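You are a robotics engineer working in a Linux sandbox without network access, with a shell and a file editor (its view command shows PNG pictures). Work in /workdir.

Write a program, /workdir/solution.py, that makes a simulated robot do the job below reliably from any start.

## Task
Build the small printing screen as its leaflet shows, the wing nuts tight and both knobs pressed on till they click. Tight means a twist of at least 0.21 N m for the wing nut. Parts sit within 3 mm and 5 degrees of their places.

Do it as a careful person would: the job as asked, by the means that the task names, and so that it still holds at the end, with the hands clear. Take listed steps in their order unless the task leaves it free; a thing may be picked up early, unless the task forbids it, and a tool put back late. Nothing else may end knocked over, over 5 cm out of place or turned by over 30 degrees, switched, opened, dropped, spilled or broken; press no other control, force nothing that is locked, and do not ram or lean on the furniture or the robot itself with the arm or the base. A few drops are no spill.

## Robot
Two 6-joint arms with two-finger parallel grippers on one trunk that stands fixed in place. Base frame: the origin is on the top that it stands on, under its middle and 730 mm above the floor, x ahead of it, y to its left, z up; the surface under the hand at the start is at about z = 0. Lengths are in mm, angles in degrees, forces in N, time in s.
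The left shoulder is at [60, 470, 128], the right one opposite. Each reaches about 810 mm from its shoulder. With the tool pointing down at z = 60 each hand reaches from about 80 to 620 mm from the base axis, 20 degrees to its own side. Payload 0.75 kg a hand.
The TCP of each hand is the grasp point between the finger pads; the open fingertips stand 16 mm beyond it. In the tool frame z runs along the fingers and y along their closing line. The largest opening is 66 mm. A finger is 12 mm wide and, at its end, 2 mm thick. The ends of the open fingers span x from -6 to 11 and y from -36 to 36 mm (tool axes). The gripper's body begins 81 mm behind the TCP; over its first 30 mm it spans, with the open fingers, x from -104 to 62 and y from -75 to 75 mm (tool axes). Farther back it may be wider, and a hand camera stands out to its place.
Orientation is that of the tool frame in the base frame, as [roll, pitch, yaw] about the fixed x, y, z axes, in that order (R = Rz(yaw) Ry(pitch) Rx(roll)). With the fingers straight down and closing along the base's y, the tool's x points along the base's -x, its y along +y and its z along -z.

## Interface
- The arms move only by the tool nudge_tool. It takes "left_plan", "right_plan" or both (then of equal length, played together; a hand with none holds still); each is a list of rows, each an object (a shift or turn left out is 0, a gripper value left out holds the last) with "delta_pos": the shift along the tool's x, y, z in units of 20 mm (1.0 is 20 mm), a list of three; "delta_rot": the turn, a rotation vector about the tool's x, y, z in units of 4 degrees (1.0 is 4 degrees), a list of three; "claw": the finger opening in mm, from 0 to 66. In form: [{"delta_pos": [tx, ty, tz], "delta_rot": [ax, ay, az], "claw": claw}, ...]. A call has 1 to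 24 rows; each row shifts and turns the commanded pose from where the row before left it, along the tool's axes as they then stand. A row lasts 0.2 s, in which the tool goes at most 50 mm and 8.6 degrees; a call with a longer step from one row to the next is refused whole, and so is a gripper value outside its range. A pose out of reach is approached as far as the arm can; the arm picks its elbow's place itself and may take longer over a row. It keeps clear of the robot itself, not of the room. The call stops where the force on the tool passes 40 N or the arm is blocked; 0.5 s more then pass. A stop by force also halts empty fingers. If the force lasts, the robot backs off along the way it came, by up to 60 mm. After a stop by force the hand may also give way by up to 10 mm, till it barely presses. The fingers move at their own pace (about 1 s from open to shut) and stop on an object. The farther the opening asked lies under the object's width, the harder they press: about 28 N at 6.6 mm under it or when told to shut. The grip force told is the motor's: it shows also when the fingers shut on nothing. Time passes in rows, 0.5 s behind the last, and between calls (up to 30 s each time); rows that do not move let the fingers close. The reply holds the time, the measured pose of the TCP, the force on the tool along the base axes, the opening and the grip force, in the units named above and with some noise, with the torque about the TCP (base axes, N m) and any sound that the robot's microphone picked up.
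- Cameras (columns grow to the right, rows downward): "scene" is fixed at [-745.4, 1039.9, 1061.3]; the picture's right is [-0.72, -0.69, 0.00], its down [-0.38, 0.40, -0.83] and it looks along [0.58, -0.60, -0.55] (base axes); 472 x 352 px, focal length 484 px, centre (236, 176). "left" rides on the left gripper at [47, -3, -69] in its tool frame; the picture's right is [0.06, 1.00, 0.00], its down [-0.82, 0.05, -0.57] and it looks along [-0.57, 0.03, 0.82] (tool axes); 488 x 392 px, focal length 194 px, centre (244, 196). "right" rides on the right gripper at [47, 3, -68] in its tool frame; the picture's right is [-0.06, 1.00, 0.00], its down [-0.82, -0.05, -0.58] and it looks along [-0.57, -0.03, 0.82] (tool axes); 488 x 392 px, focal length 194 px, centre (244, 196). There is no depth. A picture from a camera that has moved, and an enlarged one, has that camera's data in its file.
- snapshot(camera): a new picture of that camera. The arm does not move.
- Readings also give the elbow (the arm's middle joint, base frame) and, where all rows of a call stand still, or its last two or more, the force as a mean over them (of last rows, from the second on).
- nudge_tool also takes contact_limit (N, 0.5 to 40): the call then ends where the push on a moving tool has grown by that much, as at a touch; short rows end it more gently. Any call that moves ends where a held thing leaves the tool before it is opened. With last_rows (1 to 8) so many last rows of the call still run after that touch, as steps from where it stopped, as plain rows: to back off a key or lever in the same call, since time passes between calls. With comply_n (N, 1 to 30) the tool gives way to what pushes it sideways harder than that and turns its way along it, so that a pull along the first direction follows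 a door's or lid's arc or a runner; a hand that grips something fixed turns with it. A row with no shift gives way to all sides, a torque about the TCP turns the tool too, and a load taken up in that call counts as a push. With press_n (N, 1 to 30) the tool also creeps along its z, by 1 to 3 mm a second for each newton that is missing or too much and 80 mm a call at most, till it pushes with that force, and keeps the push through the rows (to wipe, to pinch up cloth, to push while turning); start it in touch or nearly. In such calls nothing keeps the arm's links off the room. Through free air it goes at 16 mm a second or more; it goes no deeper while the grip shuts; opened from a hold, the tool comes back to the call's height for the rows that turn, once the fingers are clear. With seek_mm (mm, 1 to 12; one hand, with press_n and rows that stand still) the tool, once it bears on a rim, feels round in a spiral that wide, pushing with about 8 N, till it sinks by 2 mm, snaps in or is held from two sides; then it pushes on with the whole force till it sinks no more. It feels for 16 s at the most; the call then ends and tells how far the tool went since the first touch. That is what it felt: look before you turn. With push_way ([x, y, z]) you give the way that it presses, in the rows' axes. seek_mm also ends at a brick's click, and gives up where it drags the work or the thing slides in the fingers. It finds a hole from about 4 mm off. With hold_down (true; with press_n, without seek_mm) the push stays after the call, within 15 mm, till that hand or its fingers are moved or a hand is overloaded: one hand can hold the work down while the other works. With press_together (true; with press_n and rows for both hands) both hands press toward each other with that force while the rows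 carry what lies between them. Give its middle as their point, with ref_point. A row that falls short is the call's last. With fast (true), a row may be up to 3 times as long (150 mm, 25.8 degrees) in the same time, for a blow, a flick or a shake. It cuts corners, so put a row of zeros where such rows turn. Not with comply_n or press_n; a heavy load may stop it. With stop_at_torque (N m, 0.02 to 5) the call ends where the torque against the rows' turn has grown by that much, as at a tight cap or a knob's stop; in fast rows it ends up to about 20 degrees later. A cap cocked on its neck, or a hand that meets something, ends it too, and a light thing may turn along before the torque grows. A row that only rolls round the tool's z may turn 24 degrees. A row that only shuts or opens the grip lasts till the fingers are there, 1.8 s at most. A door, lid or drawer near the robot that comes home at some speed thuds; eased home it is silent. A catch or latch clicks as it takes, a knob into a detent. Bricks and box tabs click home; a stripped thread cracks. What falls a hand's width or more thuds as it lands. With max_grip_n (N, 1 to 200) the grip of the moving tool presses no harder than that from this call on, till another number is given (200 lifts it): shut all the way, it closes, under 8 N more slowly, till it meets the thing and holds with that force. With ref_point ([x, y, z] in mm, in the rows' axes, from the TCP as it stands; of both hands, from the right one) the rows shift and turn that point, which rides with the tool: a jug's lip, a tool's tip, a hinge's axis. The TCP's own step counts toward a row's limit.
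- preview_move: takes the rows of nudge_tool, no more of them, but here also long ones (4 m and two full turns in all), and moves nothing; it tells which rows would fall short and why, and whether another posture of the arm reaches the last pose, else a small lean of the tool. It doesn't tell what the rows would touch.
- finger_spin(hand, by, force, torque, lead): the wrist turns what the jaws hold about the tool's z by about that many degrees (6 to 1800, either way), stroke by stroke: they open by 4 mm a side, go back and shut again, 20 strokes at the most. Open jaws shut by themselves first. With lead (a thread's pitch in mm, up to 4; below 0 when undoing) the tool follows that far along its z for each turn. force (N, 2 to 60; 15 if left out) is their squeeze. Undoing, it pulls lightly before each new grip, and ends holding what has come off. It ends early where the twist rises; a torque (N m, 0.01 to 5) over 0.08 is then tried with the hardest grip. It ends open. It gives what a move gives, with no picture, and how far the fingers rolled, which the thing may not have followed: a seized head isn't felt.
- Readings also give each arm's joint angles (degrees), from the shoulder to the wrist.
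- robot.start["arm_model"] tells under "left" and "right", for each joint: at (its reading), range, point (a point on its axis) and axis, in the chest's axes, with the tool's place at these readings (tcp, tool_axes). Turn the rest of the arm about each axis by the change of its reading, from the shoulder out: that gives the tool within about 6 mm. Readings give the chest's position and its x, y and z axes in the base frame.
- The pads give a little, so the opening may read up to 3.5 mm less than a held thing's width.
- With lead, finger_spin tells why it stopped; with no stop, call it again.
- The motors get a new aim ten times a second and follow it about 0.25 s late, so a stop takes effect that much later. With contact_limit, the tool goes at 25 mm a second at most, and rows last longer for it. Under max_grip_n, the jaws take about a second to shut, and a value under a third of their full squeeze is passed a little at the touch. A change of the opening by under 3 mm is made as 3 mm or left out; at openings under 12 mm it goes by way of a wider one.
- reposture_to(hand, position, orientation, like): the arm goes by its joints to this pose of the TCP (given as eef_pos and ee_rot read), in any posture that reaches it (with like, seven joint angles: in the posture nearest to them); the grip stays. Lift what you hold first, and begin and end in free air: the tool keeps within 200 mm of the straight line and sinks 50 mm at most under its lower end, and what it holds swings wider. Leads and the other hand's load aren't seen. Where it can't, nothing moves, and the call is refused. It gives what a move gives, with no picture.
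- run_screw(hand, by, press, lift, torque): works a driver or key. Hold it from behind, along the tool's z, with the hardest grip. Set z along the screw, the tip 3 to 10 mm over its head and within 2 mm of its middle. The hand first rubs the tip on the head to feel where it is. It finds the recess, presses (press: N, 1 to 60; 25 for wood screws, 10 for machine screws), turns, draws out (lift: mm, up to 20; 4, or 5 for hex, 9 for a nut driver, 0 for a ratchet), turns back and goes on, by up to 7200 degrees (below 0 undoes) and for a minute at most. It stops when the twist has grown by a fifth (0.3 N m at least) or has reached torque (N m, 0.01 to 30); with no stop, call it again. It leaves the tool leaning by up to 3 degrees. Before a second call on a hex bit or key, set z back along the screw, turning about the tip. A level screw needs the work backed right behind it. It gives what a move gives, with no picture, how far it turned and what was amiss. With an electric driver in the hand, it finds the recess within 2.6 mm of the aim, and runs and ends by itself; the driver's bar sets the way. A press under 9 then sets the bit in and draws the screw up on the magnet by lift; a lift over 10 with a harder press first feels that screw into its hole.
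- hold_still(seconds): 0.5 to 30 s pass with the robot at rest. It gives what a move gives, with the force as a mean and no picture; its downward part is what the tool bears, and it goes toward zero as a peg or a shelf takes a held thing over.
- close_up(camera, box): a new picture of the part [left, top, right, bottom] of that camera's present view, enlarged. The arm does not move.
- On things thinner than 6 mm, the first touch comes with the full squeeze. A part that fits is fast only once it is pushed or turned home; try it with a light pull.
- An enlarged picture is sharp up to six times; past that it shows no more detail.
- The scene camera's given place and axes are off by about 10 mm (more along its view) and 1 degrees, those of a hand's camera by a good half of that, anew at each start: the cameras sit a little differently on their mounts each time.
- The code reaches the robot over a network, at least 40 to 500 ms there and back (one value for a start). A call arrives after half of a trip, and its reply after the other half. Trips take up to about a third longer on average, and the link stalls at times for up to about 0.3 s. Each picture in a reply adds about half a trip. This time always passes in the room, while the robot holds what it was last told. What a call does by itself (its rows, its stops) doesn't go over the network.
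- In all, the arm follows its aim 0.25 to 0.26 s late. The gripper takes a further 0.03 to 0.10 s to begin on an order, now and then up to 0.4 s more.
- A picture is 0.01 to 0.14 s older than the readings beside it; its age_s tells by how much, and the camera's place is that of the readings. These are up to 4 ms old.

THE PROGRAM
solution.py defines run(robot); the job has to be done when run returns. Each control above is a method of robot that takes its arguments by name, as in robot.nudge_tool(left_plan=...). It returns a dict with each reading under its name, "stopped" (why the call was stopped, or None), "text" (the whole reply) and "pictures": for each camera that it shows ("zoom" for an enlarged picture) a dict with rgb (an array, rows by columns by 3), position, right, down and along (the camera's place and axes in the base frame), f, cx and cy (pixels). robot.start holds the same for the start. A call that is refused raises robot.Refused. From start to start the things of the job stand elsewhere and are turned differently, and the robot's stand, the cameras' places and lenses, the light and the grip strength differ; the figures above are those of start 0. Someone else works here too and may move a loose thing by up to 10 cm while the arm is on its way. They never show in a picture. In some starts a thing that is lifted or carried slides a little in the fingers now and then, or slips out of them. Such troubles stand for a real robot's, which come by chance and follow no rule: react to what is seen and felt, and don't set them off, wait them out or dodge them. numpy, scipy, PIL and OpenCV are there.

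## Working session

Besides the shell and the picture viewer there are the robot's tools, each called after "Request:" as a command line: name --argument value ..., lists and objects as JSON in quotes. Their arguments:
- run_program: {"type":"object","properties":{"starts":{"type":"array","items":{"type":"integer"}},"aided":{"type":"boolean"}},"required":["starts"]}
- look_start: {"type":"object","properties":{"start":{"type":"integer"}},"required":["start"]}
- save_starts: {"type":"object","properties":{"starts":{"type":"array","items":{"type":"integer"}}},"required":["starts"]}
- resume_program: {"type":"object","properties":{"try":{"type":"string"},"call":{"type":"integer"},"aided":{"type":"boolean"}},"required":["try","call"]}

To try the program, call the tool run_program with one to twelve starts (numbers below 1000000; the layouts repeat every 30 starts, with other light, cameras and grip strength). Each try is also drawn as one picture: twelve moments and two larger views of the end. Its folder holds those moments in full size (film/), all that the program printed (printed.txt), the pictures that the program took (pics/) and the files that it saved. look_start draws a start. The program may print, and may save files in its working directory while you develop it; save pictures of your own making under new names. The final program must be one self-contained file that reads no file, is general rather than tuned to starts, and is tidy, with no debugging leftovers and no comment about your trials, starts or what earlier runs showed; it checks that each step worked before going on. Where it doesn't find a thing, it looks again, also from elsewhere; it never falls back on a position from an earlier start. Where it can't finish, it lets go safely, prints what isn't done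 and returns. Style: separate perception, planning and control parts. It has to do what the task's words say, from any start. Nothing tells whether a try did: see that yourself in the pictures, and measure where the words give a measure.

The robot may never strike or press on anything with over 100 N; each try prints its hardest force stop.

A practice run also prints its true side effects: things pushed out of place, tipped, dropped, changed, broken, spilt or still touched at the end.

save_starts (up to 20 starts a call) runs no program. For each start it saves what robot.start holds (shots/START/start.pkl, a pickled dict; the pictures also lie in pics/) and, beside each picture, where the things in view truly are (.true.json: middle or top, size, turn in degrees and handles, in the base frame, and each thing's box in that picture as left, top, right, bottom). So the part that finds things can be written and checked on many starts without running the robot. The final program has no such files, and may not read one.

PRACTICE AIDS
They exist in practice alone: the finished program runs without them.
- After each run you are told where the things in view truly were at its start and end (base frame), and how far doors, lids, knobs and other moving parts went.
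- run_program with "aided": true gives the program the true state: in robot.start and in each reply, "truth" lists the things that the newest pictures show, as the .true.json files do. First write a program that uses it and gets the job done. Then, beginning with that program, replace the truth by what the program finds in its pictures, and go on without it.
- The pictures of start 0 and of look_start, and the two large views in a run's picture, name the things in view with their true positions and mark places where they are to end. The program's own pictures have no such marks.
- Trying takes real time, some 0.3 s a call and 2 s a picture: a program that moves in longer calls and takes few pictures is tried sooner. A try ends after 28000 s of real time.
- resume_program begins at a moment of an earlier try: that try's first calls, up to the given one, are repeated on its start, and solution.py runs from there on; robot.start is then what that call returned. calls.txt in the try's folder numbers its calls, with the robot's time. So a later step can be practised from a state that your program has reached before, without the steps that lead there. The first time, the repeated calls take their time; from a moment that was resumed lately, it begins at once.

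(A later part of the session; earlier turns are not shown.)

```bash
cd /workdir; dev/n.sh 045_start2 910 9999 190 | grep -vE "survey|panel again" | head -120
```

```text
911 panel 0.83 109 [-0.4 -0.9 0.2 -0.4 -0.1 0.2]
911 check washer 0.95 307 [-0.6 -0.1 -0.2 0 0 -0.1]
911 sits True 0.58 [-0.2] 0.39
920 fits wing nut 0.86
920 inspect right wing nut [416 -480 9] wing nut [-0.9 -0.4 -2.5] 89.21
924 fits wing nut 0.82
924 inspect right wing nut [310 -402 9] wing nut [-1.9 -0.2 -1.4] 89.34
928 fits wing nut 0.82
928 inspect right wing nut [446 -86 9] wing nut [1.5 1.1 -2.8] 89.27
932 fits wing nut 0.94
932 inspect right wing nut [576 -278 9] wing nut [1.4 -0.4 -1.9] 90.28
932 transfer right wing nut [308.1 -402.2 7.6] tilt 89.34 -> None [412.4 -248.6 2.1] 18.0 cost 29.2 leans 148.0 140.66
938 check wing nut 0.9 301 [-0.8 0.4 0.5 -0.1 -0.3 0.2]
940 settled 1 0.29 [-0.1 -0.1 -0 0.1 0.1 -0.3]
942 settled 0 0.39 [-0.1 -0.1 -0 0.1 0.1 -0.3]
943 at grip [0.7 0.5 0.4 0 -0.3 -0]
944 gripped 31.8 26.9 [-0 0.6 0.2 0.1 -0.1 -0.1]
950 hold 0.81 277 [0.1 0.7 -0.3 0.2 -3.9 -0.3]
952 settled 1 0.05 [-0 0.1 -0.2 0.1 0.2 -0.1]
953 put 1 [0.2 0.1 -0.5 0.1 0.2 0.1] tilt 18.1
960 fits wing nut 0.93
960 inspect right wing nut [409.7 -250.2 9] wing nut [3.5 2.2 0.3] 0.33
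960 transfer right wing nut [413.2 -248 9.3] tilt 0.33 -> 0 [185.1 -46.3 25.2] 0.41 cost 6.32 leans 180.0 179.37
962 check wing nut 0.92 308 [-0.3 0.1 0.1 0.1 -0 0]
964 settled 1 0.65 [-0.1 -0.1 0.1 -0 -0.1 -0.1]
965 settled 0 0.81 [-0.1 -0.1 0.1 -0 -0.1 -0.1]
966 at grip [-0.7 0.8 -0.9 0.1 0.1 -0.2]
967 gripped 31.8 25.9 [-0.7 0.9 -0.7 0.1 0.1 -0.2]
975 panel 0.72 202 [0.5 1.3 3.7 0.2 0.1 -0]
975 hold 0.86 447 [0.8 0.6 -0.1 0.3 -0.2 -0.1]
975 pins 1 0.94 133 [0.1 0.3 -0 0 -0 0]
975 offset 0 0
980 settled 1 0.69 [0 0.1 -0.1 -0.1 0.1 -0]
981 dipped [0.2 -0.4 4.1 -0.1 0.1 -0.1] ahead -0.06
986 panel 0.84 129 [-1.4 -0.6 0.6 -0.2 -0.3 -0.3]
986 check wing nut 0.9 309 [1.5 -0.9 1.5 0.3 0.6 0.2]
986 sits True 1.09 [5.4] 0.21
998 panel 0.77 209 [-0.2 1 0.5 0 0.1 0.2]
1001 settled 1 0.47 [-0.1 -0 0.1 0 -0.1 -0.1]
1002 settled 0 0.6 [-0.1 -0 0.1 0 -0.1 -0.1]
1003 press on [-0.1 0.7 -0.5 -0.2 -0.1 0.2]
1004 nut 0.91 308 [-0.4 0.8 -0.3 -0.4 -0.5 -0.2]
1006 settled 1 0.28 [0.1 0 -0.1 -0.1 0.2 0.1]
1007 settled 0 0.7 [0.1 0 -0.1 -0.1 0.2 0.1]
1008 spin [-0.1 -0.2 0.3 0.3 0.3 0.1] height 5.18
1010 turned 179.36 31.8 0.06 [-0.3, -4.3, 2.6]
1013 nut 0.89 305 [0.3 -0.1 0.1 -0.1 -0.1 -0.1]
1015 settled 1 1.06 [-0.1 0 -0.3 0.1 0.4 -0.2]
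1016 spin [1.3 0.5 -0.1 -0 0 -0.2] height 4.79
1018 turned 179.4 31.8 0.09 [0.3, -1.1, 1.9]
1021 nut 0.9 306 [-1.2 1.1 -0.1 -0.1 -0.1 -0.3]
1024 settled 2 0.63 [-0 0.1 -0.1 0 0.3 0.1]
1025 spin [-0.1 0.6 -0.2 -0.1 -0 0] height 4.23
1027 turned 179.79 31.8 0.01 [0.1, -1.8, 3.6]
1030 nut 0.9 308 [-0.1 0.2 -0.1 -0.1 -0.1 -0.1]
1032 settled 1 0.32 [-0.1 0 -0 0.1 0.2 -0.2]
1033 spin [0.3 0.1 0.6 0.3 0 0.3] height 3.66
1035 turned 179.1 31.8 0.05 [-0.3, -2.1, 5.0]
1038 nut 0.88 305 [-0.5 1 -0.1 -0.2 -0.1 -0.2]
1040 settled 1 0.71 [-0.1 -0.1 0.1 0 0.2 -0.1]
1041 spin [0.2 0.3 0.9 0.2 -0.2 -0.1] height 3.07
1043 turned 179.4 31.8 0.02 [-1.4, -4.0, -0.5]
1046 nut 0.89 306 [-0.5 0.8 0.3 -0.2 -0.1 -0.1]
1048 settled 1 0.21 [-0.1 0 -0.1 0 0.4 0.1]
1049 spin [-0.1 0.4 0.3 -0.1 0 -0.2] height 2.86
1051 turned 179.59 31.8 0.04 [0.0, -3.8, 2.3]
1054 nut 0.89 296 [-0.4 0.7 0 -0.1 -0.1 -0.4]
1056 settled 1 0.22 [-0.1 -0.2 0.2 0.2 -0 -0.3]
1057 spin [-0.2 -0.8 -1.4 0 0.2 0.2] height 2.36
1059 turned 179.19 31.8 0.11 [0.3, 0.6, 6.3]
1062 nut 0.87 294 [-0.5 1 0.1 -0.2 -0.1 -0.1]
1064 settled 1 0.76 [-0.1 -0 -0.1 0.1 0.2 -0.1]
1065 spin [0.7 1.1 0.5 -0 -0.2 -0.1] height 1.93
1067 turned 179.37 31.8 0.06 [0.2, 0.1, 1.2]
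1070 nut 0.88 293 [-0.5 0.3 -0.2 -0.1 -0.1 -0.3]
1073 settled 2 0.11 [0 -0.1 0.2 -0.1 0 -0]
1074 spin [0.1 0.3 0.2 -0.1 -0 0] height 1.26
1076 turned 179.21 31.8 0.06 [-0.1, -2.8, 4.3]
1079 nut 0.9 295 [-0.1 0.5 -0 -0 -0.2 -0.3]
1081 settled 1 0.39 [-0.1 0 0 0.1 0.2 -0.2]
1082 spin [0.4 0.9 1.4 0.1 0.2 0] height 0.76
1084 turned 178.92 31.4 0.07 [-0.7, -2.9, 2.4]
1087 nut 0.86 290 [-0.4 0.1 0.2 -0.1 -0.2 -0]
1089 settled 1 0.46 [-0.1 0.1 -0.3 0.1 0.5 0]
1090 spin [0.5 1.1 0.4 0 -0 -0.3] height 0.43
1092 turned 88.93 31.8 -0.13 [-1.2, -2.4, -0.6]
1095 nut 0.81 271 [0 -0.8 0.1 -0.5 -0.1 0.3]
1097 settled 1 0.9 [-0.1 0.2 -0.2 0 0.2 -0]
1113 twist 13.2 -0.03 [0.0, 0.07, 0.14, 0.18, 0.25, 0.21, 0.23, 0.27, 0.32, 0.35, 0.35, 0.37, 0.3, 0.44, 0.47]
1113 turned 49.18 13.2 0.47 [1.3, 2.9, 5.2]
1115 helper [-0.5, 0.2, 0.3]
1120 panel 0.66 146 [-1.7 -3.9 1.3 -0.8 0.9 -4]
1120 check wing nut 0.22 284 [-1.3 -0.7 0.7 0.1 -0.1 7.2]
1120 sits False 6.0 [0.1] 1.22
1120 SETBACK a wing nut is not down on its washer
1198 shift left [299.6 37] 175.18 -> [290 40] 110.0 0
1207 check short bar 0.88 294 [-0.2 2.2 0.6 0 -0 -0.3]
1209 settled 1 0.28 [0 0.1 -0.2 -0.1 0.1 0]
1210 settled 0 0.57 [0 0.1 -0.2 -0.1 0.1 0]
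1211 at grip [0.1 0.2 0.4 -0.1 -0 0.1]
1212 gripped 26.9 25.8 [0.3 -0.3 1.3 -0.4 -0 0.2]
1220 panel 0.8 183 [1.5 0.1 0.5 0.3 -0.1 0.2]
1228 panel 0.8 177 [0.5 -0.4 0.7 0.1 0.2 0.3]
1231 settled 1 0.24 [0.1 0.1 -0.3 -0.2 0.3 0.1]
1232 settled 0 0.45 [0.1 0.1 -0.3 -0.2 0.3 0.1]
1233 press on [-0.5 0 -0.2 0.2 -0.1 0.1]
1234 nut 0.88 296 [-3.7 -3.6 -0.9 -0.2 0.5 24.7]
1237 settled 1 0.33 [-0.1 0.2 -0.2 0.1 0.1 0]
1238 settled 0 0.37 [-0.1 0.2 -0.2 0.1 0.1 0]
1239 spin [0.1 0.3 0.6 -0.1 0.1 0.2] height -0.83
1241 turned 3.29 31.8 -0.22 [0.7, -1.7, 1.2]
1244 nut 0.78 293 [-0.4 -0.8 -0.3 -0 0 3.4]
1248 settled 2 1.16 [-0.1 0.1 -0.1 0.1 0.1 -0.1]
1256 twist 13.1 0.0 [0.0, 0.09, 0.21, 0.19, 0.3, 0.4, 0.42]
1256 turned 22.1 13.1 0.42 [-1.5, 4.5, 1.5]
1258 helper [0.4, 0.1, 0.8]
1263 panel 0.77 143 [-0.3 0.7 0.7 0.3 0.3 -0.2]
1263 check wing nut 0.49 292 [1.1 -0.7 -0.6 -1.1 -1.9 12.7]
1263 sits True 0.17 [-1.8] 2.11
1272 fits wing nut 0.84
```

```bash
cd /workdir; ls; wc -l src/*.py; ls dev; ls runs | tail -12
```

```text
__pycache__
dev
pics
runs
shots
solution.py
src
start0
   174 src/a_geometry.py
   196 src/b_models.py
   153 src/b_parts.py
   148 src/c_edges.py
   118 src/d_calibration.py
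    48 src/e_detect.py
   130 src/e_map.py
   121 src/e_stock.py
   136 src/f_paths.py
   137 src/g_grips.py
   302 src/g_plan.py
   233 src/h_arm.py
   507 src/i_skills.py
   233 src/j_job.py
  2636 total
build.py
bundle.py
bundle2.py
det1.py
det2.py
dims.py
dims2.py
dims3.py
dv.py
ed.py
few.py
fing.pkl
fitall.py
fitarm.py
fitfing.py
fits.pkl
jl.py
jl2.py
jl3.py
jl4.py
jl5.py
jl6.py
jl7.py
jl8.py
jl9.py
ks.py
layouts.py
leaf.pkl
lib0.py
mont.py
mos.py
mounts.pkl
mounts.py
n.sh
plot.py
probe.pkl
q.py
q2.py
rp.py
sol.py
t1.py
t2.py
t3.py
t4.py
t5.py
t6.py
t7.py
t8.py
t_bar.py
t_dead.py
t_fing.py
t_knob.py
t_nut1.py
t_nut2.py
t_nut3.py
t_probe.py
t_rep.py
t_resume.py
t_seek.py
t_servo.py
t_start.py
t_survey.py
t_views.py
t_wash.py
vis0.py
world.py
wrap.py
044_start0
044_start1
044_start2
044_start3
045_start0
045_start1
045_start2
045_start3
045_start4
045_start5
045_start6
045_start7
```

```bash
cd /workdir; cat src/j_job.py
```

```text
# ======================================================================================
# The job
# ======================================================================================

SURVEY_VIEWS = ((8, 290, 0, -14), (8, 390, 0, 0), (8, 480, 0, 12), (33, 480, 0, 12), (60, 480, 0, 12), (66, 390, 0, 0),
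                (37, 390, 0, 0), (37, 290, 0, -14), (66, 290, 0, -14), (55, 330, 140, 0), (25, 330, 150, 0))
MOST_STEPS, MOST_SETBACKS = 60, 8


class Job:
    def __init__(self, robot):
        self.robot, self.room, self.scene = robot, Room(), Scene()
        self.hands = {side: Hand(Arm(robot, side, self.room), self.scene) for side in SHOULDER}
        self.planner = Planner(self.scene, self.room)
        self.surveys, self.trying = 0, None

    def hand(self, side):
        """The hand that is to work next, with the other one out of its way."""
        self.hands[other(side)].park()
        self.hands[side].parked = False
        return self.hands[side]

    # ---- getting to know the robot and the table ----

    def stencil_in_first_pictures(self):
        """Roughly where the panel lies, from the picture that shows most of its stencil."""
        patches = []
        for data in self.robot.start["pictures"].values():
            picture = Picture(data, camera_pose(data))
            mask = stencil_mask(picture)
            if mask.sum() > 100:
                middle, length, width, _ = footprint(picture, mask, PANEL_TOP)
                patches += [(length * width, middle)] * bool(length < 260)
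        return np.r_[max(patches, key=lambda patch: patch[0])[1], 0]

    def learn_camera_mount(self, arm):
        for opening in (36, 28, 44):
            arm.set_grip(opening)
            around_fingers = np.array([(x, y, z) for x, z in ((26, 16), (-22, 5)) for y in (-42, 42)])
            quality = arm.calibration.fit_mount(arm.enlarged(around_fingers, arm.calibration.given_mount), arm.gap)
            note('mount', quality)
            if quality > 0.75:
                break
        arm.set_grip(66)

    def look_from(self, hand, view):
        """A picture from a tool pose, or None where the arm doesn't get there."""
        try:
            if not hand.arm.in_step:
                hand.arm.sync()
            hand.arm.swing(view, rest=1)
        except Blocked as trouble:
            note('view blocked', trouble)
            return None
        return hand.arm.look()

    def calibrate_arms(self):
        """Learns both arms' errors by looking at the panel from many postures."""
        centre, sightings = self.stencil_in_first_pictures(), []
        calibrations = [hand.arm.calibration for hand in self.hands.values()]
        for hand in self.hands.values():
            hand.park()
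        for side in SHOULDER:
            self.learn_camera_mount(self.hand(side).arm)
            for view in panel_views(self.room, side, centre):
                picture = self.look_from(self.hands[side], view)
                fit = picture and find_panel(picture, self.scene.panel)
                if fit:
                    sightings.append(Sighting(self.hands[side].arm.calibration, picture.q, picture.camera, fit))
                    self.scene.panel, misses = calibrate(calibrations, sightings)
            note('calibrated', len(sightings), misses)
            self.room.joint_offsets[side] = self.hands[side].arm.calibration.errors[:6]

    def survey(self):
        """Looks over the whole table with both hands, from somewhat other places each time."""
        pictures, vary = [], (0, 1, -1)[self.surveys % 3]
        self.surveys += 1
        for side in SHOULDER:
            hand = self.hand(side)
            hand.rise(115)
            hand.arm.set_grip(66)
            views = [from_shoulder(side, azimuth + 4 * vary, radius, 220, (turn - 25 * vary) * JOINT_SIGN[side][0], lean)
                     for azimuth, radius, turn, lean in SURVEY_VIEWS]
            taken = [picture for picture in (self.look_from(hand, view) for view in views) if picture]
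            tint = table_tint(taken)
            for picture in taken:
                picture.table_tint = tint
            pictures += taken
        survey_table(self.scene, self.room, pictures)
        note('survey', self.scene.panel[:2, 3], yaw_of(self.scene.panel), 'wall', self.room.wall, *[f'{p.kind.name}{p.middle.round()}' for p in self.scene.loose()])

    # ---- single steps ----

    def inspect(self, part):
        p = np.r_[part.middle[:2], self.scene.floor_under(part.middle, [part]) + 5]
        views = {side: viewing_pose(self.room, side, p, p[2] + 75) for side in SHOULDER}
        side = min(views, key=lambda side: views[side][0] + 8 * self.hands[side].parked)
        self.scene.parts.remove(part)
        if views[side][0] < np.inf and self.hand(side).inspect(part, views[side][1]):
            if all(norm(part.middle - known.middle) > 8 for known in self.scene.loose() if known.seen_closely):
                self.scene.parts.append(part)

    def carry_out(self, transfer):
        hand, part, kind = self.hand(transfer.side), transfer.part, transfer.part.kind
        note('transfer', transfer.side, kind.name, part.middle, 'tilt', tilt_of(part.pose), '->', transfer.seat, transfer.goal[:3, 3], tilt_of(transfer.goal), 'cost', transfer.cost, 'leans', tilt_of(transfer.grip.tool_for(part.pose)), tilt_of(transfer.grip.tool_for(transfer.goal)))
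        seat = inverse(self.scene.panel) @ transfer.goal
        self.trying = transfer.grip.tool_for(part.pose)
        hand.take(part, transfer.grip)
        if transfer.seat is not None:
            hand.mount(transfer.seat, seat)
        else:
            hand.put(transfer.goal)
            part.pose = shift(*(part.middle - apply(transfer.goal, kind.middle))[:2]) @ transfer.at_rest
            part.seen_closely = kind in BARS
        self.trying = None

    def clear_away(self, part, reserved):
        if not part.seen_closely:
            return self.inspect(part)
        transfer = self.planner.clearing(part, reserved)
        if transfer is None:
            raise Missed(f"a {part.kind.name} in the way can't be moved")
        self.carry_out(transfer)

    def shift_panel(self):
        """Takes a step toward having the panel where both arms can work on it; tells whether there is a way."""
        plan = self.planner.panel_shift()
        if plan:
            pull, hit, swept = plan
            note('shift', pull.side, self.scene.panel[:2, 3], yaw_of(self.scene.panel), '->', pull.goal[:2, 3], yaw_of(pull.goal), len(hit))
            if hit:
                self.clear_away(hit[0], swept)
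            else:
                self.hand(pull.side).pull_panel(pull.part, pull.grip, pull.goal)
        return bool(plan)

    def tighten(self, nut):
        """One hand holds the frame down while the other one screws the nut on."""
        scene, place = self.scene, nut.pose[:3, 3]
        side = self.planner.turning_arm(scene.panel, nut.seat) or min(SHOULDER, key=lambda side: radius_of(side, place))
        hand, helper = self.hand(side), self.hands[other(side)]
        hand.travel(hand.over_nut(nut, 90, NUT_GRIP_HEIGHT + 25, -65), 44)
        steady = self.planner.steadying_pose(helper.side, scene.panel, place, scene.blocks())
        if steady is not None:
            helper.press_on(steady)
            helper.arm.dip(1, STEADYING_FORCE)
        hand.screw_down(nut)
        note('helper', hand.arm.reply[helper.side + '_contact_force'])
        hand.rise()
        if steady is not None:
            helper.park()
        if not hand.sits_right(nut):
            nut.fast = False
            raise Missed("a wing nut is not down on its washer")

    def press_home(self, knob):
        side, tool = self.planner.pressing_pose(knob)
        self.hand(side).press_knob(knob, tool)

    def advance(self, kind):
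        """Does the next thing toward having all parts of this kind on the panel and fast."""
        scene, planner = self.scene, self.planner
        if kind in SMALL_PARTS and not planner.workable(scene.panel, SMALL_PARTS) and self.shift_panel():
            return
        for part in scene.mounted(kind):
            if not part.fast:
                return self.tighten(part) if kind is NUT else self.press_home(part)
        for seat in scene.open_seats(kind):
            for part in planner.in_the_way(kind, seat):
                return self.clear_away(part, cells_under(scene.panel, 130, 100))
        unknown = [part for part in scene.loose() if not part.seen_closely]
        for part in unknown:
            if part.kind is kind:
                return self.inspect(part)
        transfer = planner.next_transfer(kind)
        if transfer:
            return self.carry_out(transfer)
        if unknown and kind in SMALL_PARTS and not scene.loose(kind):
            return self.inspect(unknown[0])
        if not (scene.loose(kind) and not planner.workable(scene.panel, [kind]) and self.shift_panel()):
            raise Missed(f"no {kind.name} is in sight and within reach")

    def come_free(self):
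        """Puts back what a hand holds, and gets both hands clear."""
        for hand in sorted(self.hands.values(), key=lambda hand: hand.part is None):
            if hand.part:
                try:
                    hand.check_hold()
                    hand.put(hand.origin)
                except (Missed, Blocked):
                    hand.part = None
            if not hand.parked:
                hand.arm.set_grip(np.clip(hand.arm.gap + 12, 20, 66))
                hand.rise(115)
        for hand in self.hands.values():
            hand.park()

    def do_stage(self, kind):
        """Mounts all parts of a kind, starting afresh after each setback; tells whether it got done."""
        setbacks, upset = 0, False
        for _ in range(MOST_STEPS):
            if not self.scene.unfinished_seats(kind) or setbacks > MOST_SETBACKS:
                break
            try:
                if upset:
                    self.come_free()
                    self.survey()
                    upset = False
                checkpoint(self, kind.name.replace(' ', ''))
                self.advance(kind)
            except (Missed, Blocked) as trouble:
                note('SETBACK', trouble)
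                print(f"Trying again: {trouble}.")
                self.planner.failed_poses += [] if self.trying is None else [self.trying]
                setbacks, upset, self.trying = setbacks + 1, True, None
        return not self.scene.unfinished_seats(kind)

    def build(self):
        for kind in LEAFLET_ORDER:
            if not self.do_stage(kind):
                break
        self.come_free()
        for kind in LEAFLET_ORDER:
            missing = len(self.scene.unfinished_seats(kind))
            if missing:
                print(f"Not done: {missing} of the {kind.name}s.")


def run(robot):
    job = Job(robot)
    job.calibrate_arms()
    job.survey()
    job.build()
```

```bash
cd /workdir; cat src/i_skills.py
```

```text
# ======================================================================================
# Control: looking at, taking, carrying and placing parts
# ======================================================================================

NUT_GRIP_HEIGHT = 18.5
TWIST_WANTED = 0.38
STEADYING_FORCE = 10.0
PIN_SEARCH = ((0, 0), (0, 0), (0.9, 0), (-0.9, 0), (0, 0.8), (0, -0.8), (1.7, 0), (-1.7, 0))


class Missed(Exception):
    """A step did not turn out as planned; the parts must be looked for again."""


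def around(T, kind, margin=9.0):
    """Points round a part, to frame a close-up."""
    return apply(T, kind.middle + (kind.corners - kind.middle) * (1 + 2 * margin / kind.size))


def pin_places(kind):
    """Where the pins go through a part."""
    return np.array([(x * (kind.size[0] / 2 - 14), 0, 0) for x in ((1, -1) if kind in BARS else (0,))], float)


def pin_tips(kind, goal):
    return apply(goal, pin_places(kind) + (0, 0, kind.drop + 10 * (kind is SHORT_BAR)))


def round_point(p, half):
    """Points round a place, to frame a close-up."""
    return p + half * np.array(list(itertools.product((-1, 1), repeat=3)))


def level_x(tool):
    """The level direction from the fingers toward the camera's side."""
    return unit(tool[:3, 0] * (1, 1, 0))


class Hand:
    """The skills of one arm."""

    def __init__(self, arm, scene):
        self.arm, self.scene, self.side, self.room = arm, scene, arm.side, arm.room
        self.part, self.held, self.width, self.origin = None, None, 0.0, None
        self.parked = False

    # ---- moving ----

    def load(self):
        tips = fingertips(round(self.arm.gap))
        return tips if self.part is None else np.vstack([tips, apply(self.held, self.part.kind.corners)])

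    def raised(self, tool, height=CARRY_HEIGHT):
        """The pose over this one at which fingers and load are at least this high."""
        return self.arm.above(tool, max(0, height - apply(tool, self.load())[:, 2].min()))

    def rise(self, height=CARRY_HEIGHT):
        arm = self.arm
        if not arm.in_step:
            arm.sync()
        if self.raised(arm.tool, height)[2, 3] > arm.tool[2, 3] + 4:
            arm.line(self.raised(arm.tool, height))

    def travel(self, goal, claw=None):
        """Goes up, over everything, and down to the goal."""
        arm, self.parked = self.arm, False
        miss = pose_error(goal, arm.tool)
        if norm(miss[:2]) > 15 or norm(miss[3:]) > 8 or not arm.in_step:
            self.rise()
            arm.swing(self.raised(goal), 30.0, claw=claw, load=self.load())
            arm.sync()
        if norm(pose_error(goal, arm.tool)) > 2.5 or claw is not None and abs(arm.gap - claw) > 2:
            arm.line(goal, claw=claw)

    def park(self):
        if not self.parked:
            self.rise(115)
            self.arm.swing(from_shoulder(self.side, 14, 320, 230), load=self.load())
            self.parked = True

    # ---- looking ----

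    def check_pose(self, part, least=0.5):
        """Fits a part's pose anew from where the hand is; tells whether it was there."""
        kind = part.kind
        picture = self.arm.look() if kind in BARS else self.arm.look_closely(around(part.pose, kind))
        search = (7, 5, 3, 2, 1.2) if kind in BARS else (6, 4, 2.5, 1.5, 0.8, 0.4)
        starts = [part.pose @ shift(x=x) for x in ((0, -7, 7, -18, 18) if kind in BARS else (0,))]
        fit = best_fit([picture], kind.model, starts, (1, 1, 6, 6, 6, 2), search, self.scene.before(part))
        keep('check', picture, (kind.model, fit.pose))
        note('check', kind.name, fit.quality, fit.count, pose_error(fit.pose, part.pose))
        if fit.quality > least:
            part.pose, part.seen_closely = fit.pose, True
        return fit.quality > least

    def inspect(self, part, view):
        """Finds out what a roughly known small part is and how it lies; tells whether one was there."""
        p, others = part.middle, self.scene.blockers([part])
        self.travel(view, 66)
        picture = self.arm.look_closely(p + WASHER.corners * (2.8, 2.8, 8) - (0, 0, 10))
        floors = dict.fromkeys((self.scene.floor_under(p, [part]), 0.0, RAIL_TOP))
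        found = next(filter(None, (small_part_at(picture, p, floor, part.kind, others) for floor in floors)), None)
        keep('inspect', picture, *([(found.kind.model, found.pose)] if found else []))
        note('inspect', self.side, part.kind.name, p, *([found.kind.name, found.middle - p, tilt_of(found.pose)] if found else []))
        if found:
            part.kind, part.pose, part.seen_closely = found.kind, found.pose, True
        return bool(found)

    def measure_hold(self, pictures):
        """Fits where the part sits between the fingers."""
        fit = fit_in_fingers([picture.relative_to(picture.tool) for picture in pictures], self.part.kind, self.held)
        keep('hold', pictures[-1].relative_to(pictures[-1].tool), (self.part.kind.model, fit.pose))
        note('hold', fit.quality, fit.count, pose_error(fit.pose, self.held))
        if fit.quality > 0.35:
            self.held = fit.pose
        return fit.quality > 0.35

    def look_at_hold(self):
        arm, kind = self.arm, self.part.kind
        self.check_hold()
        return self.measure_hold([arm.look() if kind in BARS else arm.look_closely(around(arm.tool @ self.held, kind, 7))])

    def things_before_panel(self, modelled):
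        held = [(self.part.kind.model, self.arm.tool @ self.held, 0.7)] if self.part else []
        return held + self.scene.blockers([self.part] + modelled)

    def measure_panel(self, pictures):
        """Fits the panel's pose as this arm sees it from here."""
        scene = self.scene
        model, modelled = scene.assembly()
        blockers, start = self.things_before_panel(modelled), levelled(scene.panel, 0)
        search = (6, 4, 3, 2, 1.2, 0.7, 0.4)
        fit = fit_model(pictures, model, start, (0.5, 0.5, 3, 5, 5, 2), search, None, blockers)
        if fit.quality < 0.6:
            starts = [shift(x, y) @ start for x, y in rectangle(7, 7)] + [start @ pose(rot_z(turn)) for turn in (-4, 4)]
            again = best_fit(pictures, model, starts, (0.5, 0.5, 4, 8, 8, 2), search, blockers)
            fit = again if again.quality > fit.quality + 0.05 else fit
        keep('panel', pictures[0], (model, fit.pose))
        note('panel', fit.quality, fit.count, pose_error(fit.pose, start))
        if fit.quality < 0.45:
            raise Missed("the panel is not where it was")
        scene.move_panel(fit.pose)

    # ---- taking and letting go ----

    def grasp(self, part, grip):
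        """Shuts the fingers on a part, after a last look at it from just above."""
        arm, kind, before = self.arm, part.kind, part.pose
        self.travel(arm.above(grip.tool_for(before), 45), grip.opening)
        if not self.check_pose(part):
            raise Missed(f"a {kind.name} is not where it was")
        tool = shift(*(part.middle - apply(before, kind.middle))) @ grip.tool_for(before)
        if kind in BARS or kind is NUT:
            tool = turned_about(part.middle, rot_z(pose_error(part.pose, before)[5])) @ tool
        clear = part.blocks()[0][3] + 4 - apply(tool, fingertips(grip.opening))[:, 2].min()
        arm.come_down(tool, 1.8 if kind in BARS else 1.2, clear, 1.5 * grip.touch)
        if grip.touch:
            arm.relax()
        note('at grip', pose_error(tool, arm.tool))
        arm.set_grip(0)
        note('gripped', arm.gap, arm.squeeze, pose_error(tool, arm.tool))
        if not -7 < arm.gap - grip.width < 2.5:
            raise Missed(f"the fingers did not close on a {kind.name}")
        self.part, self.width, self.origin = part, arm.gap, part.pose
        self.held = squared(kind, inverse(arm.tool) @ part.pose)

    def take(self, part, grip):
        self.grasp(part, grip)
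        self.rise()
        self.width = self.arm.gap if abs(self.arm.gap - self.width) < 5 else self.width
        self.check_hold()

    def check_hold(self):
        if abs(self.arm.gap - self.width) > 3.5:
            self.part = None
            raise Missed("a part slipped out of the fingers")

    def release(self):
        self.part.pose = self.arm.tool @ self.held
        self.part = None
        self.arm.set_grip(min(self.width + 13, 66))

    def put(self, goal):
        """Sets the held part down so that it has this pose when it is let go."""
        arm, kind, planned = self.arm, self.part.kind, goal @ inverse(self.held)
        floor = self.scene.floor_under(apply(goal, kind.middle), [self.part])
        self.travel(arm.above(planned, 30))
        self.look_at_hold()
        for share in (1, 0.66, 0.33, 0):
            tool = blend(planned, goal @ inverse(self.held), share)
            lowest = min(kind.model.lowest(tool @ self.held), apply(tool, fingertips(round(arm.gap)))[:, 2].min())
            tool = shift(z=floor - lowest) @ tool
            if self.room.reachable(self.side, tool, 1):
                break
        arm.come_down(tool, 3.0, beyond=1.5)
        note('put', share, pose_error(tool, arm.tool), 'tilt', tilt_of(arm.tool @ self.held))
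        arm.relax()
        self.release()
        self.rise()

    def pull_panel(self, bar, grip, goal):
        """Slides the panel to a goal by one of its bars."""
        arm, scene = self.arm, self.scene
        self.grasp(bar, grip)
        self.part, start = None, levelled(scene.panel, 0)
        handle = inverse(start) @ shift(z=2) @ arm.tool
        miss = pose_error(goal, start)
        count = int(max(norm(miss[:2]) / 8, abs(miss[5]) / 2)) + 1
        arm.follow([arm.joints(blend(start, goal, t) @ handle) for t in np.r_[0, eased(count)]], rest=1)
        arm.dip(2)
        scene.move_panel(levelled(arm.tool @ inverse(handle), 0))
        arm.set_grip(grip.opening)
        self.rise(100)
        self.measure_panel([arm.look()])

    # ---- mounting ----

    def view_of_pins(self, goal):
        """A pose near a goal from which the camera looks as steeply as it can past the held part at the nearest pin."""
        kind, seated = self.part.kind, goal @ inverse(self.held)
        over, ahead = shift(z=kind.drop + (22 if kind in BARS else 16)) @ seated, level_x(seated)
        camera = over @ self.arm.calibration.mount()
        to_tip = max(pin_tips(kind, goal), key=lambda tip: tip @ ahead) - camera[:3, 3]
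        slant = max(np.degrees(np.arctan2(-camera[:3, 2] @ ahead, -camera[2, 2])) - 35, -12 * (kind in BARS))
        along = to_tip @ ahead - to_tip[2] * np.tan(np.radians(slant))
        if kind in BARS:
            inward = unit((self.scene.panel - goal)[:3, 3] * (1, 1, 0))
            offsets = [share * along * ahead + aside * inward for share in (1, 0.7, 0) for aside in (26, -26)]
        else:
            offsets = [min(share * along, -17) * ahead for share in (1, 0.7, 0)]
        views = (shift(*offset) @ over for offset in offsets)
        return next((view for view in views if self.room.reachable(self.side, view, 1)), self.arm.above(seated, kind.drop + 22))

    def aim(self, seat):
        """Measures the held part and its pins from one place; `seat` is its goal in the panel's frame.

        Returns that goal as this arm sees it.
        """
        kind, arm, scene = self.part.kind, self.arm, self.scene
        self.travel(self.view_of_pins(scene.panel @ seat))
        self.check_hold()
        pictures, now = [arm.look()], arm.tool @ self.held
        self.measure_panel(pictures)
        goal = scene.panel @ seat
        subjects = [round_point(tip, 9) for tip in pin_tips(kind, goal) if pictures[0].inside(pictures[0].project(tip), 8)]
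        far_end = min(apply(now, pin_places(kind)), key=lambda p: p @ level_x(arm.tool))
        subjects.append(round_point(far_end + 12 * UP, 18) if kind in BARS else around(now, kind, 7))
        pictures += [arm.look_closely(points) for points in subjects]
        if not self.measure_hold([pictures[0], pictures[-1]]):
            raise Missed(f"the {kind.name} in the fingers can't be made out")
        carriers = scene.mounted(SHORT_BAR) if kind is KNOB else []
        hiding = [(kind.model, arm.tool @ self.held, 0.7)] + scene.blockers([self.part] + carriers, 0.0)
        spread = (0.1, 0.1, 0.4 if kind in BARS else 0.01, 1.2, 1.2, 1.0 if kind in BARS else 0.05)
        fit = fit_model(pictures[1:-1], kind.pins, goal, spread, (2, 1.3, 0.8, 0.5, 0.3), None, hiding)
        keep('pins', pictures[1], (kind.pins, fit.pose))
        keep('pinsb', pictures[-2], (kind.pins, fit.pose))
        note('pins', len(pictures) - 2, fit.quality, fit.count, pose_error(fit.pose, goal))
        return fit.pose if fit.quality > 0.45 else goal

    def heights_over(self, goal):
        """How far the held part is above its goal, at each pin."""
        places = pin_places(self.part.kind)
        return (apply(self.arm.tool @ self.held, places) - apply(goal, places))[:, 2]

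    def set_on_pins(self, goal):
        """Lines the held part up just above the pins and dips it onto them."""
        arm, kind = self.arm, self.part.kind
        entry = shift(z=kind.drop) @ goal @ inverse(self.held)
        pins = apply(self.held, pin_places(kind))
        arm.line(arm.swung_up(entry, 20 if kind in BARS else 14))
        arm.settle(arm.swung_up(entry, 6 if kind in (NUT, KNOB) else 5), 0.7 if kind in BARS else 0.45, pins)
        arm.dip(self.heights_over(goal).mean() - kind.drop + (1 if kind is NUT else 5.5))
        note('dipped', pose_error(arm.tool @ self.held, goal), 'ahead', level_x(arm.tool) @ (arm.tool @ self.held - goal)[:3, 3])

    def is_on_pins(self, goal):
        """Whether the held part has sunk below the pins' tips; in doubt, whether it sinks on."""
        kind = self.part.kind
        self.look_at_hold()
        depth = kind.drop - self.heights_over(goal).max()
        note('on pins', self.heights_over(goal) - kind.drop, tilt_of(self.arm.tool @ self.held))
        sunk = depth >= 3.8
        if depth > 1.0 and not sunk:
            self.arm.dip(3)
            self.look_at_hold()
            sunk = kind.drop - self.heights_over(goal).max() > depth + 1.2
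            note('further', sunk, self.heights_over(goal) - kind.drop)
        return sunk and tilt_of(self.arm.tool @ self.held) < 10

    def slide_to(self, T):
        """Moves the held part, or the place where it was held, straight to a pose."""
        self.arm.line(T @ inverse(self.held), 6)
        note('slid', pose_error(self.arm.tool @ self.held, T))

    def hanging_bar(self, goal):
        """The pose of a bar that has been let go on its studs, and how high its ends are over its goal."""
        kind = self.part.kind
        ends = pin_places(kind)
        heights = [(0, 0), (9, 9), (9, 0), (0, 9)] + [(18, 18), (18, 0), (0, 18)] * (kind is LONG_BAR)
        starts = [goal @ pose(rot_y(np.degrees(b - a) / (2 * ends[0, 0])), (0, 0, (a + b) / 2)) for a, b in heights]
        picture = self.arm.look()
        fit = best_fit([picture], kind.model, starts, (1.5, 1.5, 2, 3, 3, 3), (5, 3, 2, 1.2, 0.7, 0.4))
        keep('ends', picture, (kind.model, fit.pose))
        note('ends', fit.quality, (apply(fit.pose, ends) - apply(goal, ends))[:, 2], pose_error(fit.pose, goal)[:2])
        return fit.pose, (apply(fit.pose, ends) - apply(goal, ends))[:, 2]

    def seat_bar(self, goal):
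        """Lets a bar slide down its studs, pushed outward so that the laps' shoulders clear each other.

        Where an end catches, the bar is lifted a little and pushed away from that end as well.
        """
        arm, kind = self.arm, self.part.kind
        push = outward = unit((goal - self.scene.panel)[:3, 3] * (1, 1, 0))
        if kind is LONG_BAR:
            self.slide_to(shift(z=14) @ goal)
        height = self.heights_over(goal).mean()
        lifted = shift(z=4 if kind is LONG_BAR and height < 16.5 else height) @ goal
        for attempt in range(4):
            self.slide_to(shift(*4.5 * push) @ lifted)
            arm.set_grip(self.width + 16)
            caught, ends = self.hanging_bar(goal)
            if ends.max() < 3.5:
                return True
            way = np.sign(ends[1] - ends[0]) if abs(ends[1] - ends[0]) > 4 else (-1) ** attempt
            push, lifted = outward + way * goal[:3, 0], shift(z=3.5) @ caught
            self.slide_to(shift(z=-1) @ caught)
            arm.set_grip(0)
            self.held = squared(kind, inverse(arm.tool) @ caught)
            self.slide_to(lifted)
        return False

    def click_in(self, went_too_far):
        """Pushes harder and harder till a click is heard; tells whether one was."""
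        arm = self.arm
        for force in range(4, 33, 4):
            if "snap" in arm.sounds or went_too_far() or arm.reply[self.side + "_contact_force"][2] > 32:
                break
            arm.dip(1.5, force)
        note('pushed', force, arm.sounds, arm.reply[self.side + "_contact_force"])
        arm.relax()
        return "snap" in arm.sounds

    def bring_home(self, goal):
        """Takes the held part from its pins' tips as far down as it goes in the grip; tells whether it went."""
        arm, part = self.arm, self.part
        if part.kind is NUT:
            arm.send([arm.q + arm.slack(arm.q)[0] + (0, arm.slack(arm.q)[1][1] / 2, 0, 0, 0, 0)])
            if arm.roll(min(120 - arm.q[5], 240), 15):
                raise Missed("a wing nut did not go on its thread")
            return True
        if not self.is_on_pins(goal):
            return False
        if part.kind in BARS:
            return self.seat_bar(goal)
        if part.kind is KNOB:
            arm.sounds = ""
            self.slide_to(shift(z=2) @ goal)
            part.fast = self.click_in(lambda: self.heights_over(goal)[0] < -4)
        return True

    def mount(self, index, seat):
        """Puts the held part on the seat with this index; `seat` is its goal in the panel's frame."""
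        part, scene, arm = self.part, self.scene, self.arm
        for ahead, aside in PIN_SEARCH:
            goal, x = self.aim(seat), level_x(arm.tool)
            goal = shift(*ahead * (1.7 if part.kind in BARS else 1) * x + aside * np.cross(UP, x)) @ goal
            note('offset', ahead, aside)
            self.set_on_pins(goal)
            if self.bring_home(goal):
                break
            arm.line(arm.above(arm.tool, part.kind.drop + 8 - self.heights_over(goal).min()))
        else:
            raise Missed(f"a {part.kind.name} did not go on")
        arm.relax()
        self.release()
        part.seat = index
        part.pose = levelled(part.pose) if part.kind is NUT else scene.seat_pose(part.kind, index)
        self.rise()
        if not self.sits_right(part):
            part.seat, part.fast = None, False
            raise Missed(f"a {part.kind.name} does not sit right")
        part.fast |= part.kind in (*BARS, WASHER)

    def sits_right(self, part):
        """Looks whether a part is on its seat; a wing nut may still be high on its thread."""
        kind, scene = part.kind, self.scene
        self.measure_panel([self.arm.look()])
        seen, seat = self.check_pose(part, 0.35), scene.seat_pose(kind, part.seat)
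        miss = apply(inverse(seat) @ part.pose, pin_places(kind))
        across = np.linalg.norm(np.abs(miss[:, :2]) - np.abs(pin_places(kind)[:, :2]), axis=1).max()
        note('sits', seen, across, miss[:, 2], tilt_of(part.pose))
        part.pose = levelled(part.pose) if kind is NUT else seat
        return seen and across < (5 if kind in BARS else 2.5) and miss[:, 2].max() < (8.5 if kind is NUT and not part.fast else 3)

    # ---- making fast ----

    def press_on(self, tool):
        """Brings the shut fingertips down on something whose place is tied to the panel."""
        arm, on_panel = self.arm, inverse(self.scene.panel) @ tool
        self.travel(arm.above(tool, 50), 44)
        self.measure_panel([arm.look()])
        tool = self.scene.panel @ on_panel
        arm.set_grip(0)
        arm.come_down(tool, 1.8, 12, 1)
        note('press on', pose_error(tool, arm.tool))

    def press_knob(self, knob, tool):
        """Presses a knob home from above."""
        self.arm.sounds = ""
        self.press_on(tool)
        clicked = self.click_in(lambda: self.arm.tool[2, 3] < tool[2, 3] - 6)
        self.rise(90)
        self.arm.set_grip(44)
        knob.fast = True
        if not (self.sits_right(knob) or clicked):
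            knob.seat, knob.fast = None, False
            raise Missed("a knob did not click home")

    def over_nut(self, nut, across, height, wrist):
        """The upright tool over a nut, turned by `across` to its wings, with the wrist as near this angle as may be."""
        tools = [tool_pose(nut.pose[:3, 3] + (0, 0, height), yaw_of(nut.pose) + across + flip) for flip in (0, 180)]
        return min(tools, key=lambda tool: abs(solve_joints(self.side, tool)[5] - wrist))

    def find_nut(self, nut, tool):
        """Turns the open hand to a pose's heading and measures the nut from there."""
        arm = self.arm
        turn = solve_joints(self.side, tool)[5] - solve_joints(self.side, arm.tool)[5]
        if abs(turn) > 3 and arm.roll(turn):
            raise Blocked("the hand can't turn back")
        picture, others = arm.look_closely(around(nut.pose, NUT, 11)), self.scene.before(nut)
        spread, search = (1, 1, 12, 4, 4, 2), (4, 2.5, 1.5, 0.8, 0.4)
        fit = fit_model([picture], NUT.model, nut.pose, spread, search, None, others)
        if fit.quality < 0.7:
            places = [(0, 0)] + list(rectangle(3, 3))
            starts = [shift(*place) @ nut.pose @ pose(rot_z(yaw)) for place in places for yaw in range(0, 180, 20)]
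            fit = max(fit, best_fit([picture], NUT.model, starts, spread, search, others), key=lambda fit: fit.quality)
        keep('nut', picture, (NUT.model, fit.pose))
        note('nut', fit.quality, fit.count, pose_error(fit.pose, nut.pose))
        if fit.quality < 0.45:
            raise Missed("a wing nut is not on its stud")
        nut.pose = levelled(fit.pose)

    def close_in(self, tool, across):
        """Brings the open fingers round a nut, unless they are there already."""
        arm = self.arm
        miss = pose_error(tool, arm.tool)
        if abs(miss[5]) > 4 and arm.roll(-miss[5]):
            raise Blocked("the hand can't turn to a wing nut")
        if norm(miss[:2]) > across or abs(miss[2]) > 1.5 or norm(miss[3:5]) > 2:
            arm.come_down(tool, 0.7 * across, min(-miss[2], 22))

    def turn_with(self, nut, action):
        """Does something with the fingers shut on a nut, and keeps track of how far that has turned."""
        arm = self.arm
        arm.set_grip(0)
        before = arm.q[5]
        result = action()
        angle = arm.q[5] - before
        nut.pose = shift(z=-angle / 360) @ nut.pose @ pose(rot_z(-angle))
        note('turned', angle, arm.gap, arm.torque, arm.reply[self.side + "_contact_force"])
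        if arm.in_step:
            arm.relax()
        arm.set_grip(44)
        if not arm.in_step:
            arm.sync()
        return result

    def spin_nut(self, nut):
        """Half a turn by the wings' tips; tells whether the nut met resistance."""
        arm = self.arm
        self.find_nut(nut, self.over_nut(nut, 90, NUT_GRIP_HEIGHT, -65))
        tool = self.over_nut(nut, 90, NUT_GRIP_HEIGHT, arm.q[5])
        self.close_in(tool, 1.4)
        note('spin', pose_error(tool, arm.tool), 'height', nut.pose[2, 3] - self.scene.seat_pose(NUT, nut.seat)[2, 3])
        return bool(self.turn_with(nut, lambda: arm.roll(min(180, 155 - arm.q[5]), 10, stop_at_torque=0.12)))

    def twist_nut(self, nut):
        """Up to a sixth of a turn by the boss, till the twist is well over the least; returns the twist read."""
        arm = self.arm
        self.find_nut(nut, self.over_nut(nut, -15, NUT_GRIP_HEIGHT, -40))
        tool = self.over_nut(nut, -15, NUT_GRIP_HEIGHT, arm.q[5]) @ shift(x=-3.2)
        self.close_in(tool, 1.0)

        def twist_harder():
            unloaded, turned_by, twists = arm.torque, 0, [0.0]
            while turned_by < 66 and min(twists[-2:]) < TWIST_WANTED and twists[-1] < TWIST_WANTED + 0.08:
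                step = 6 if twists[-1] < 0.2 else 3 if twists[-1] < TWIST_WANTED else 1
                turned_by += step
                if arm.roll(step):
                    break
                twists.append(arm.torque)
            note('twist', arm.gap, unloaded, twists)
            return max(twists)
        return self.turn_with(nut, twist_harder)

    def screw_down(self, nut):
        """Runs a started nut down and tightens it."""
        resisting = False
        for _ in range(26):
            if not resisting:
                resisting = self.spin_nut(nut)
                continue
            twist_read = self.twist_nut(nut)
            if twist_read >= TWIST_WANTED:
                nut.fast = True
                return
            resisting = twist_read > 0.16
        raise Missed("a wing nut does not get tight")
```

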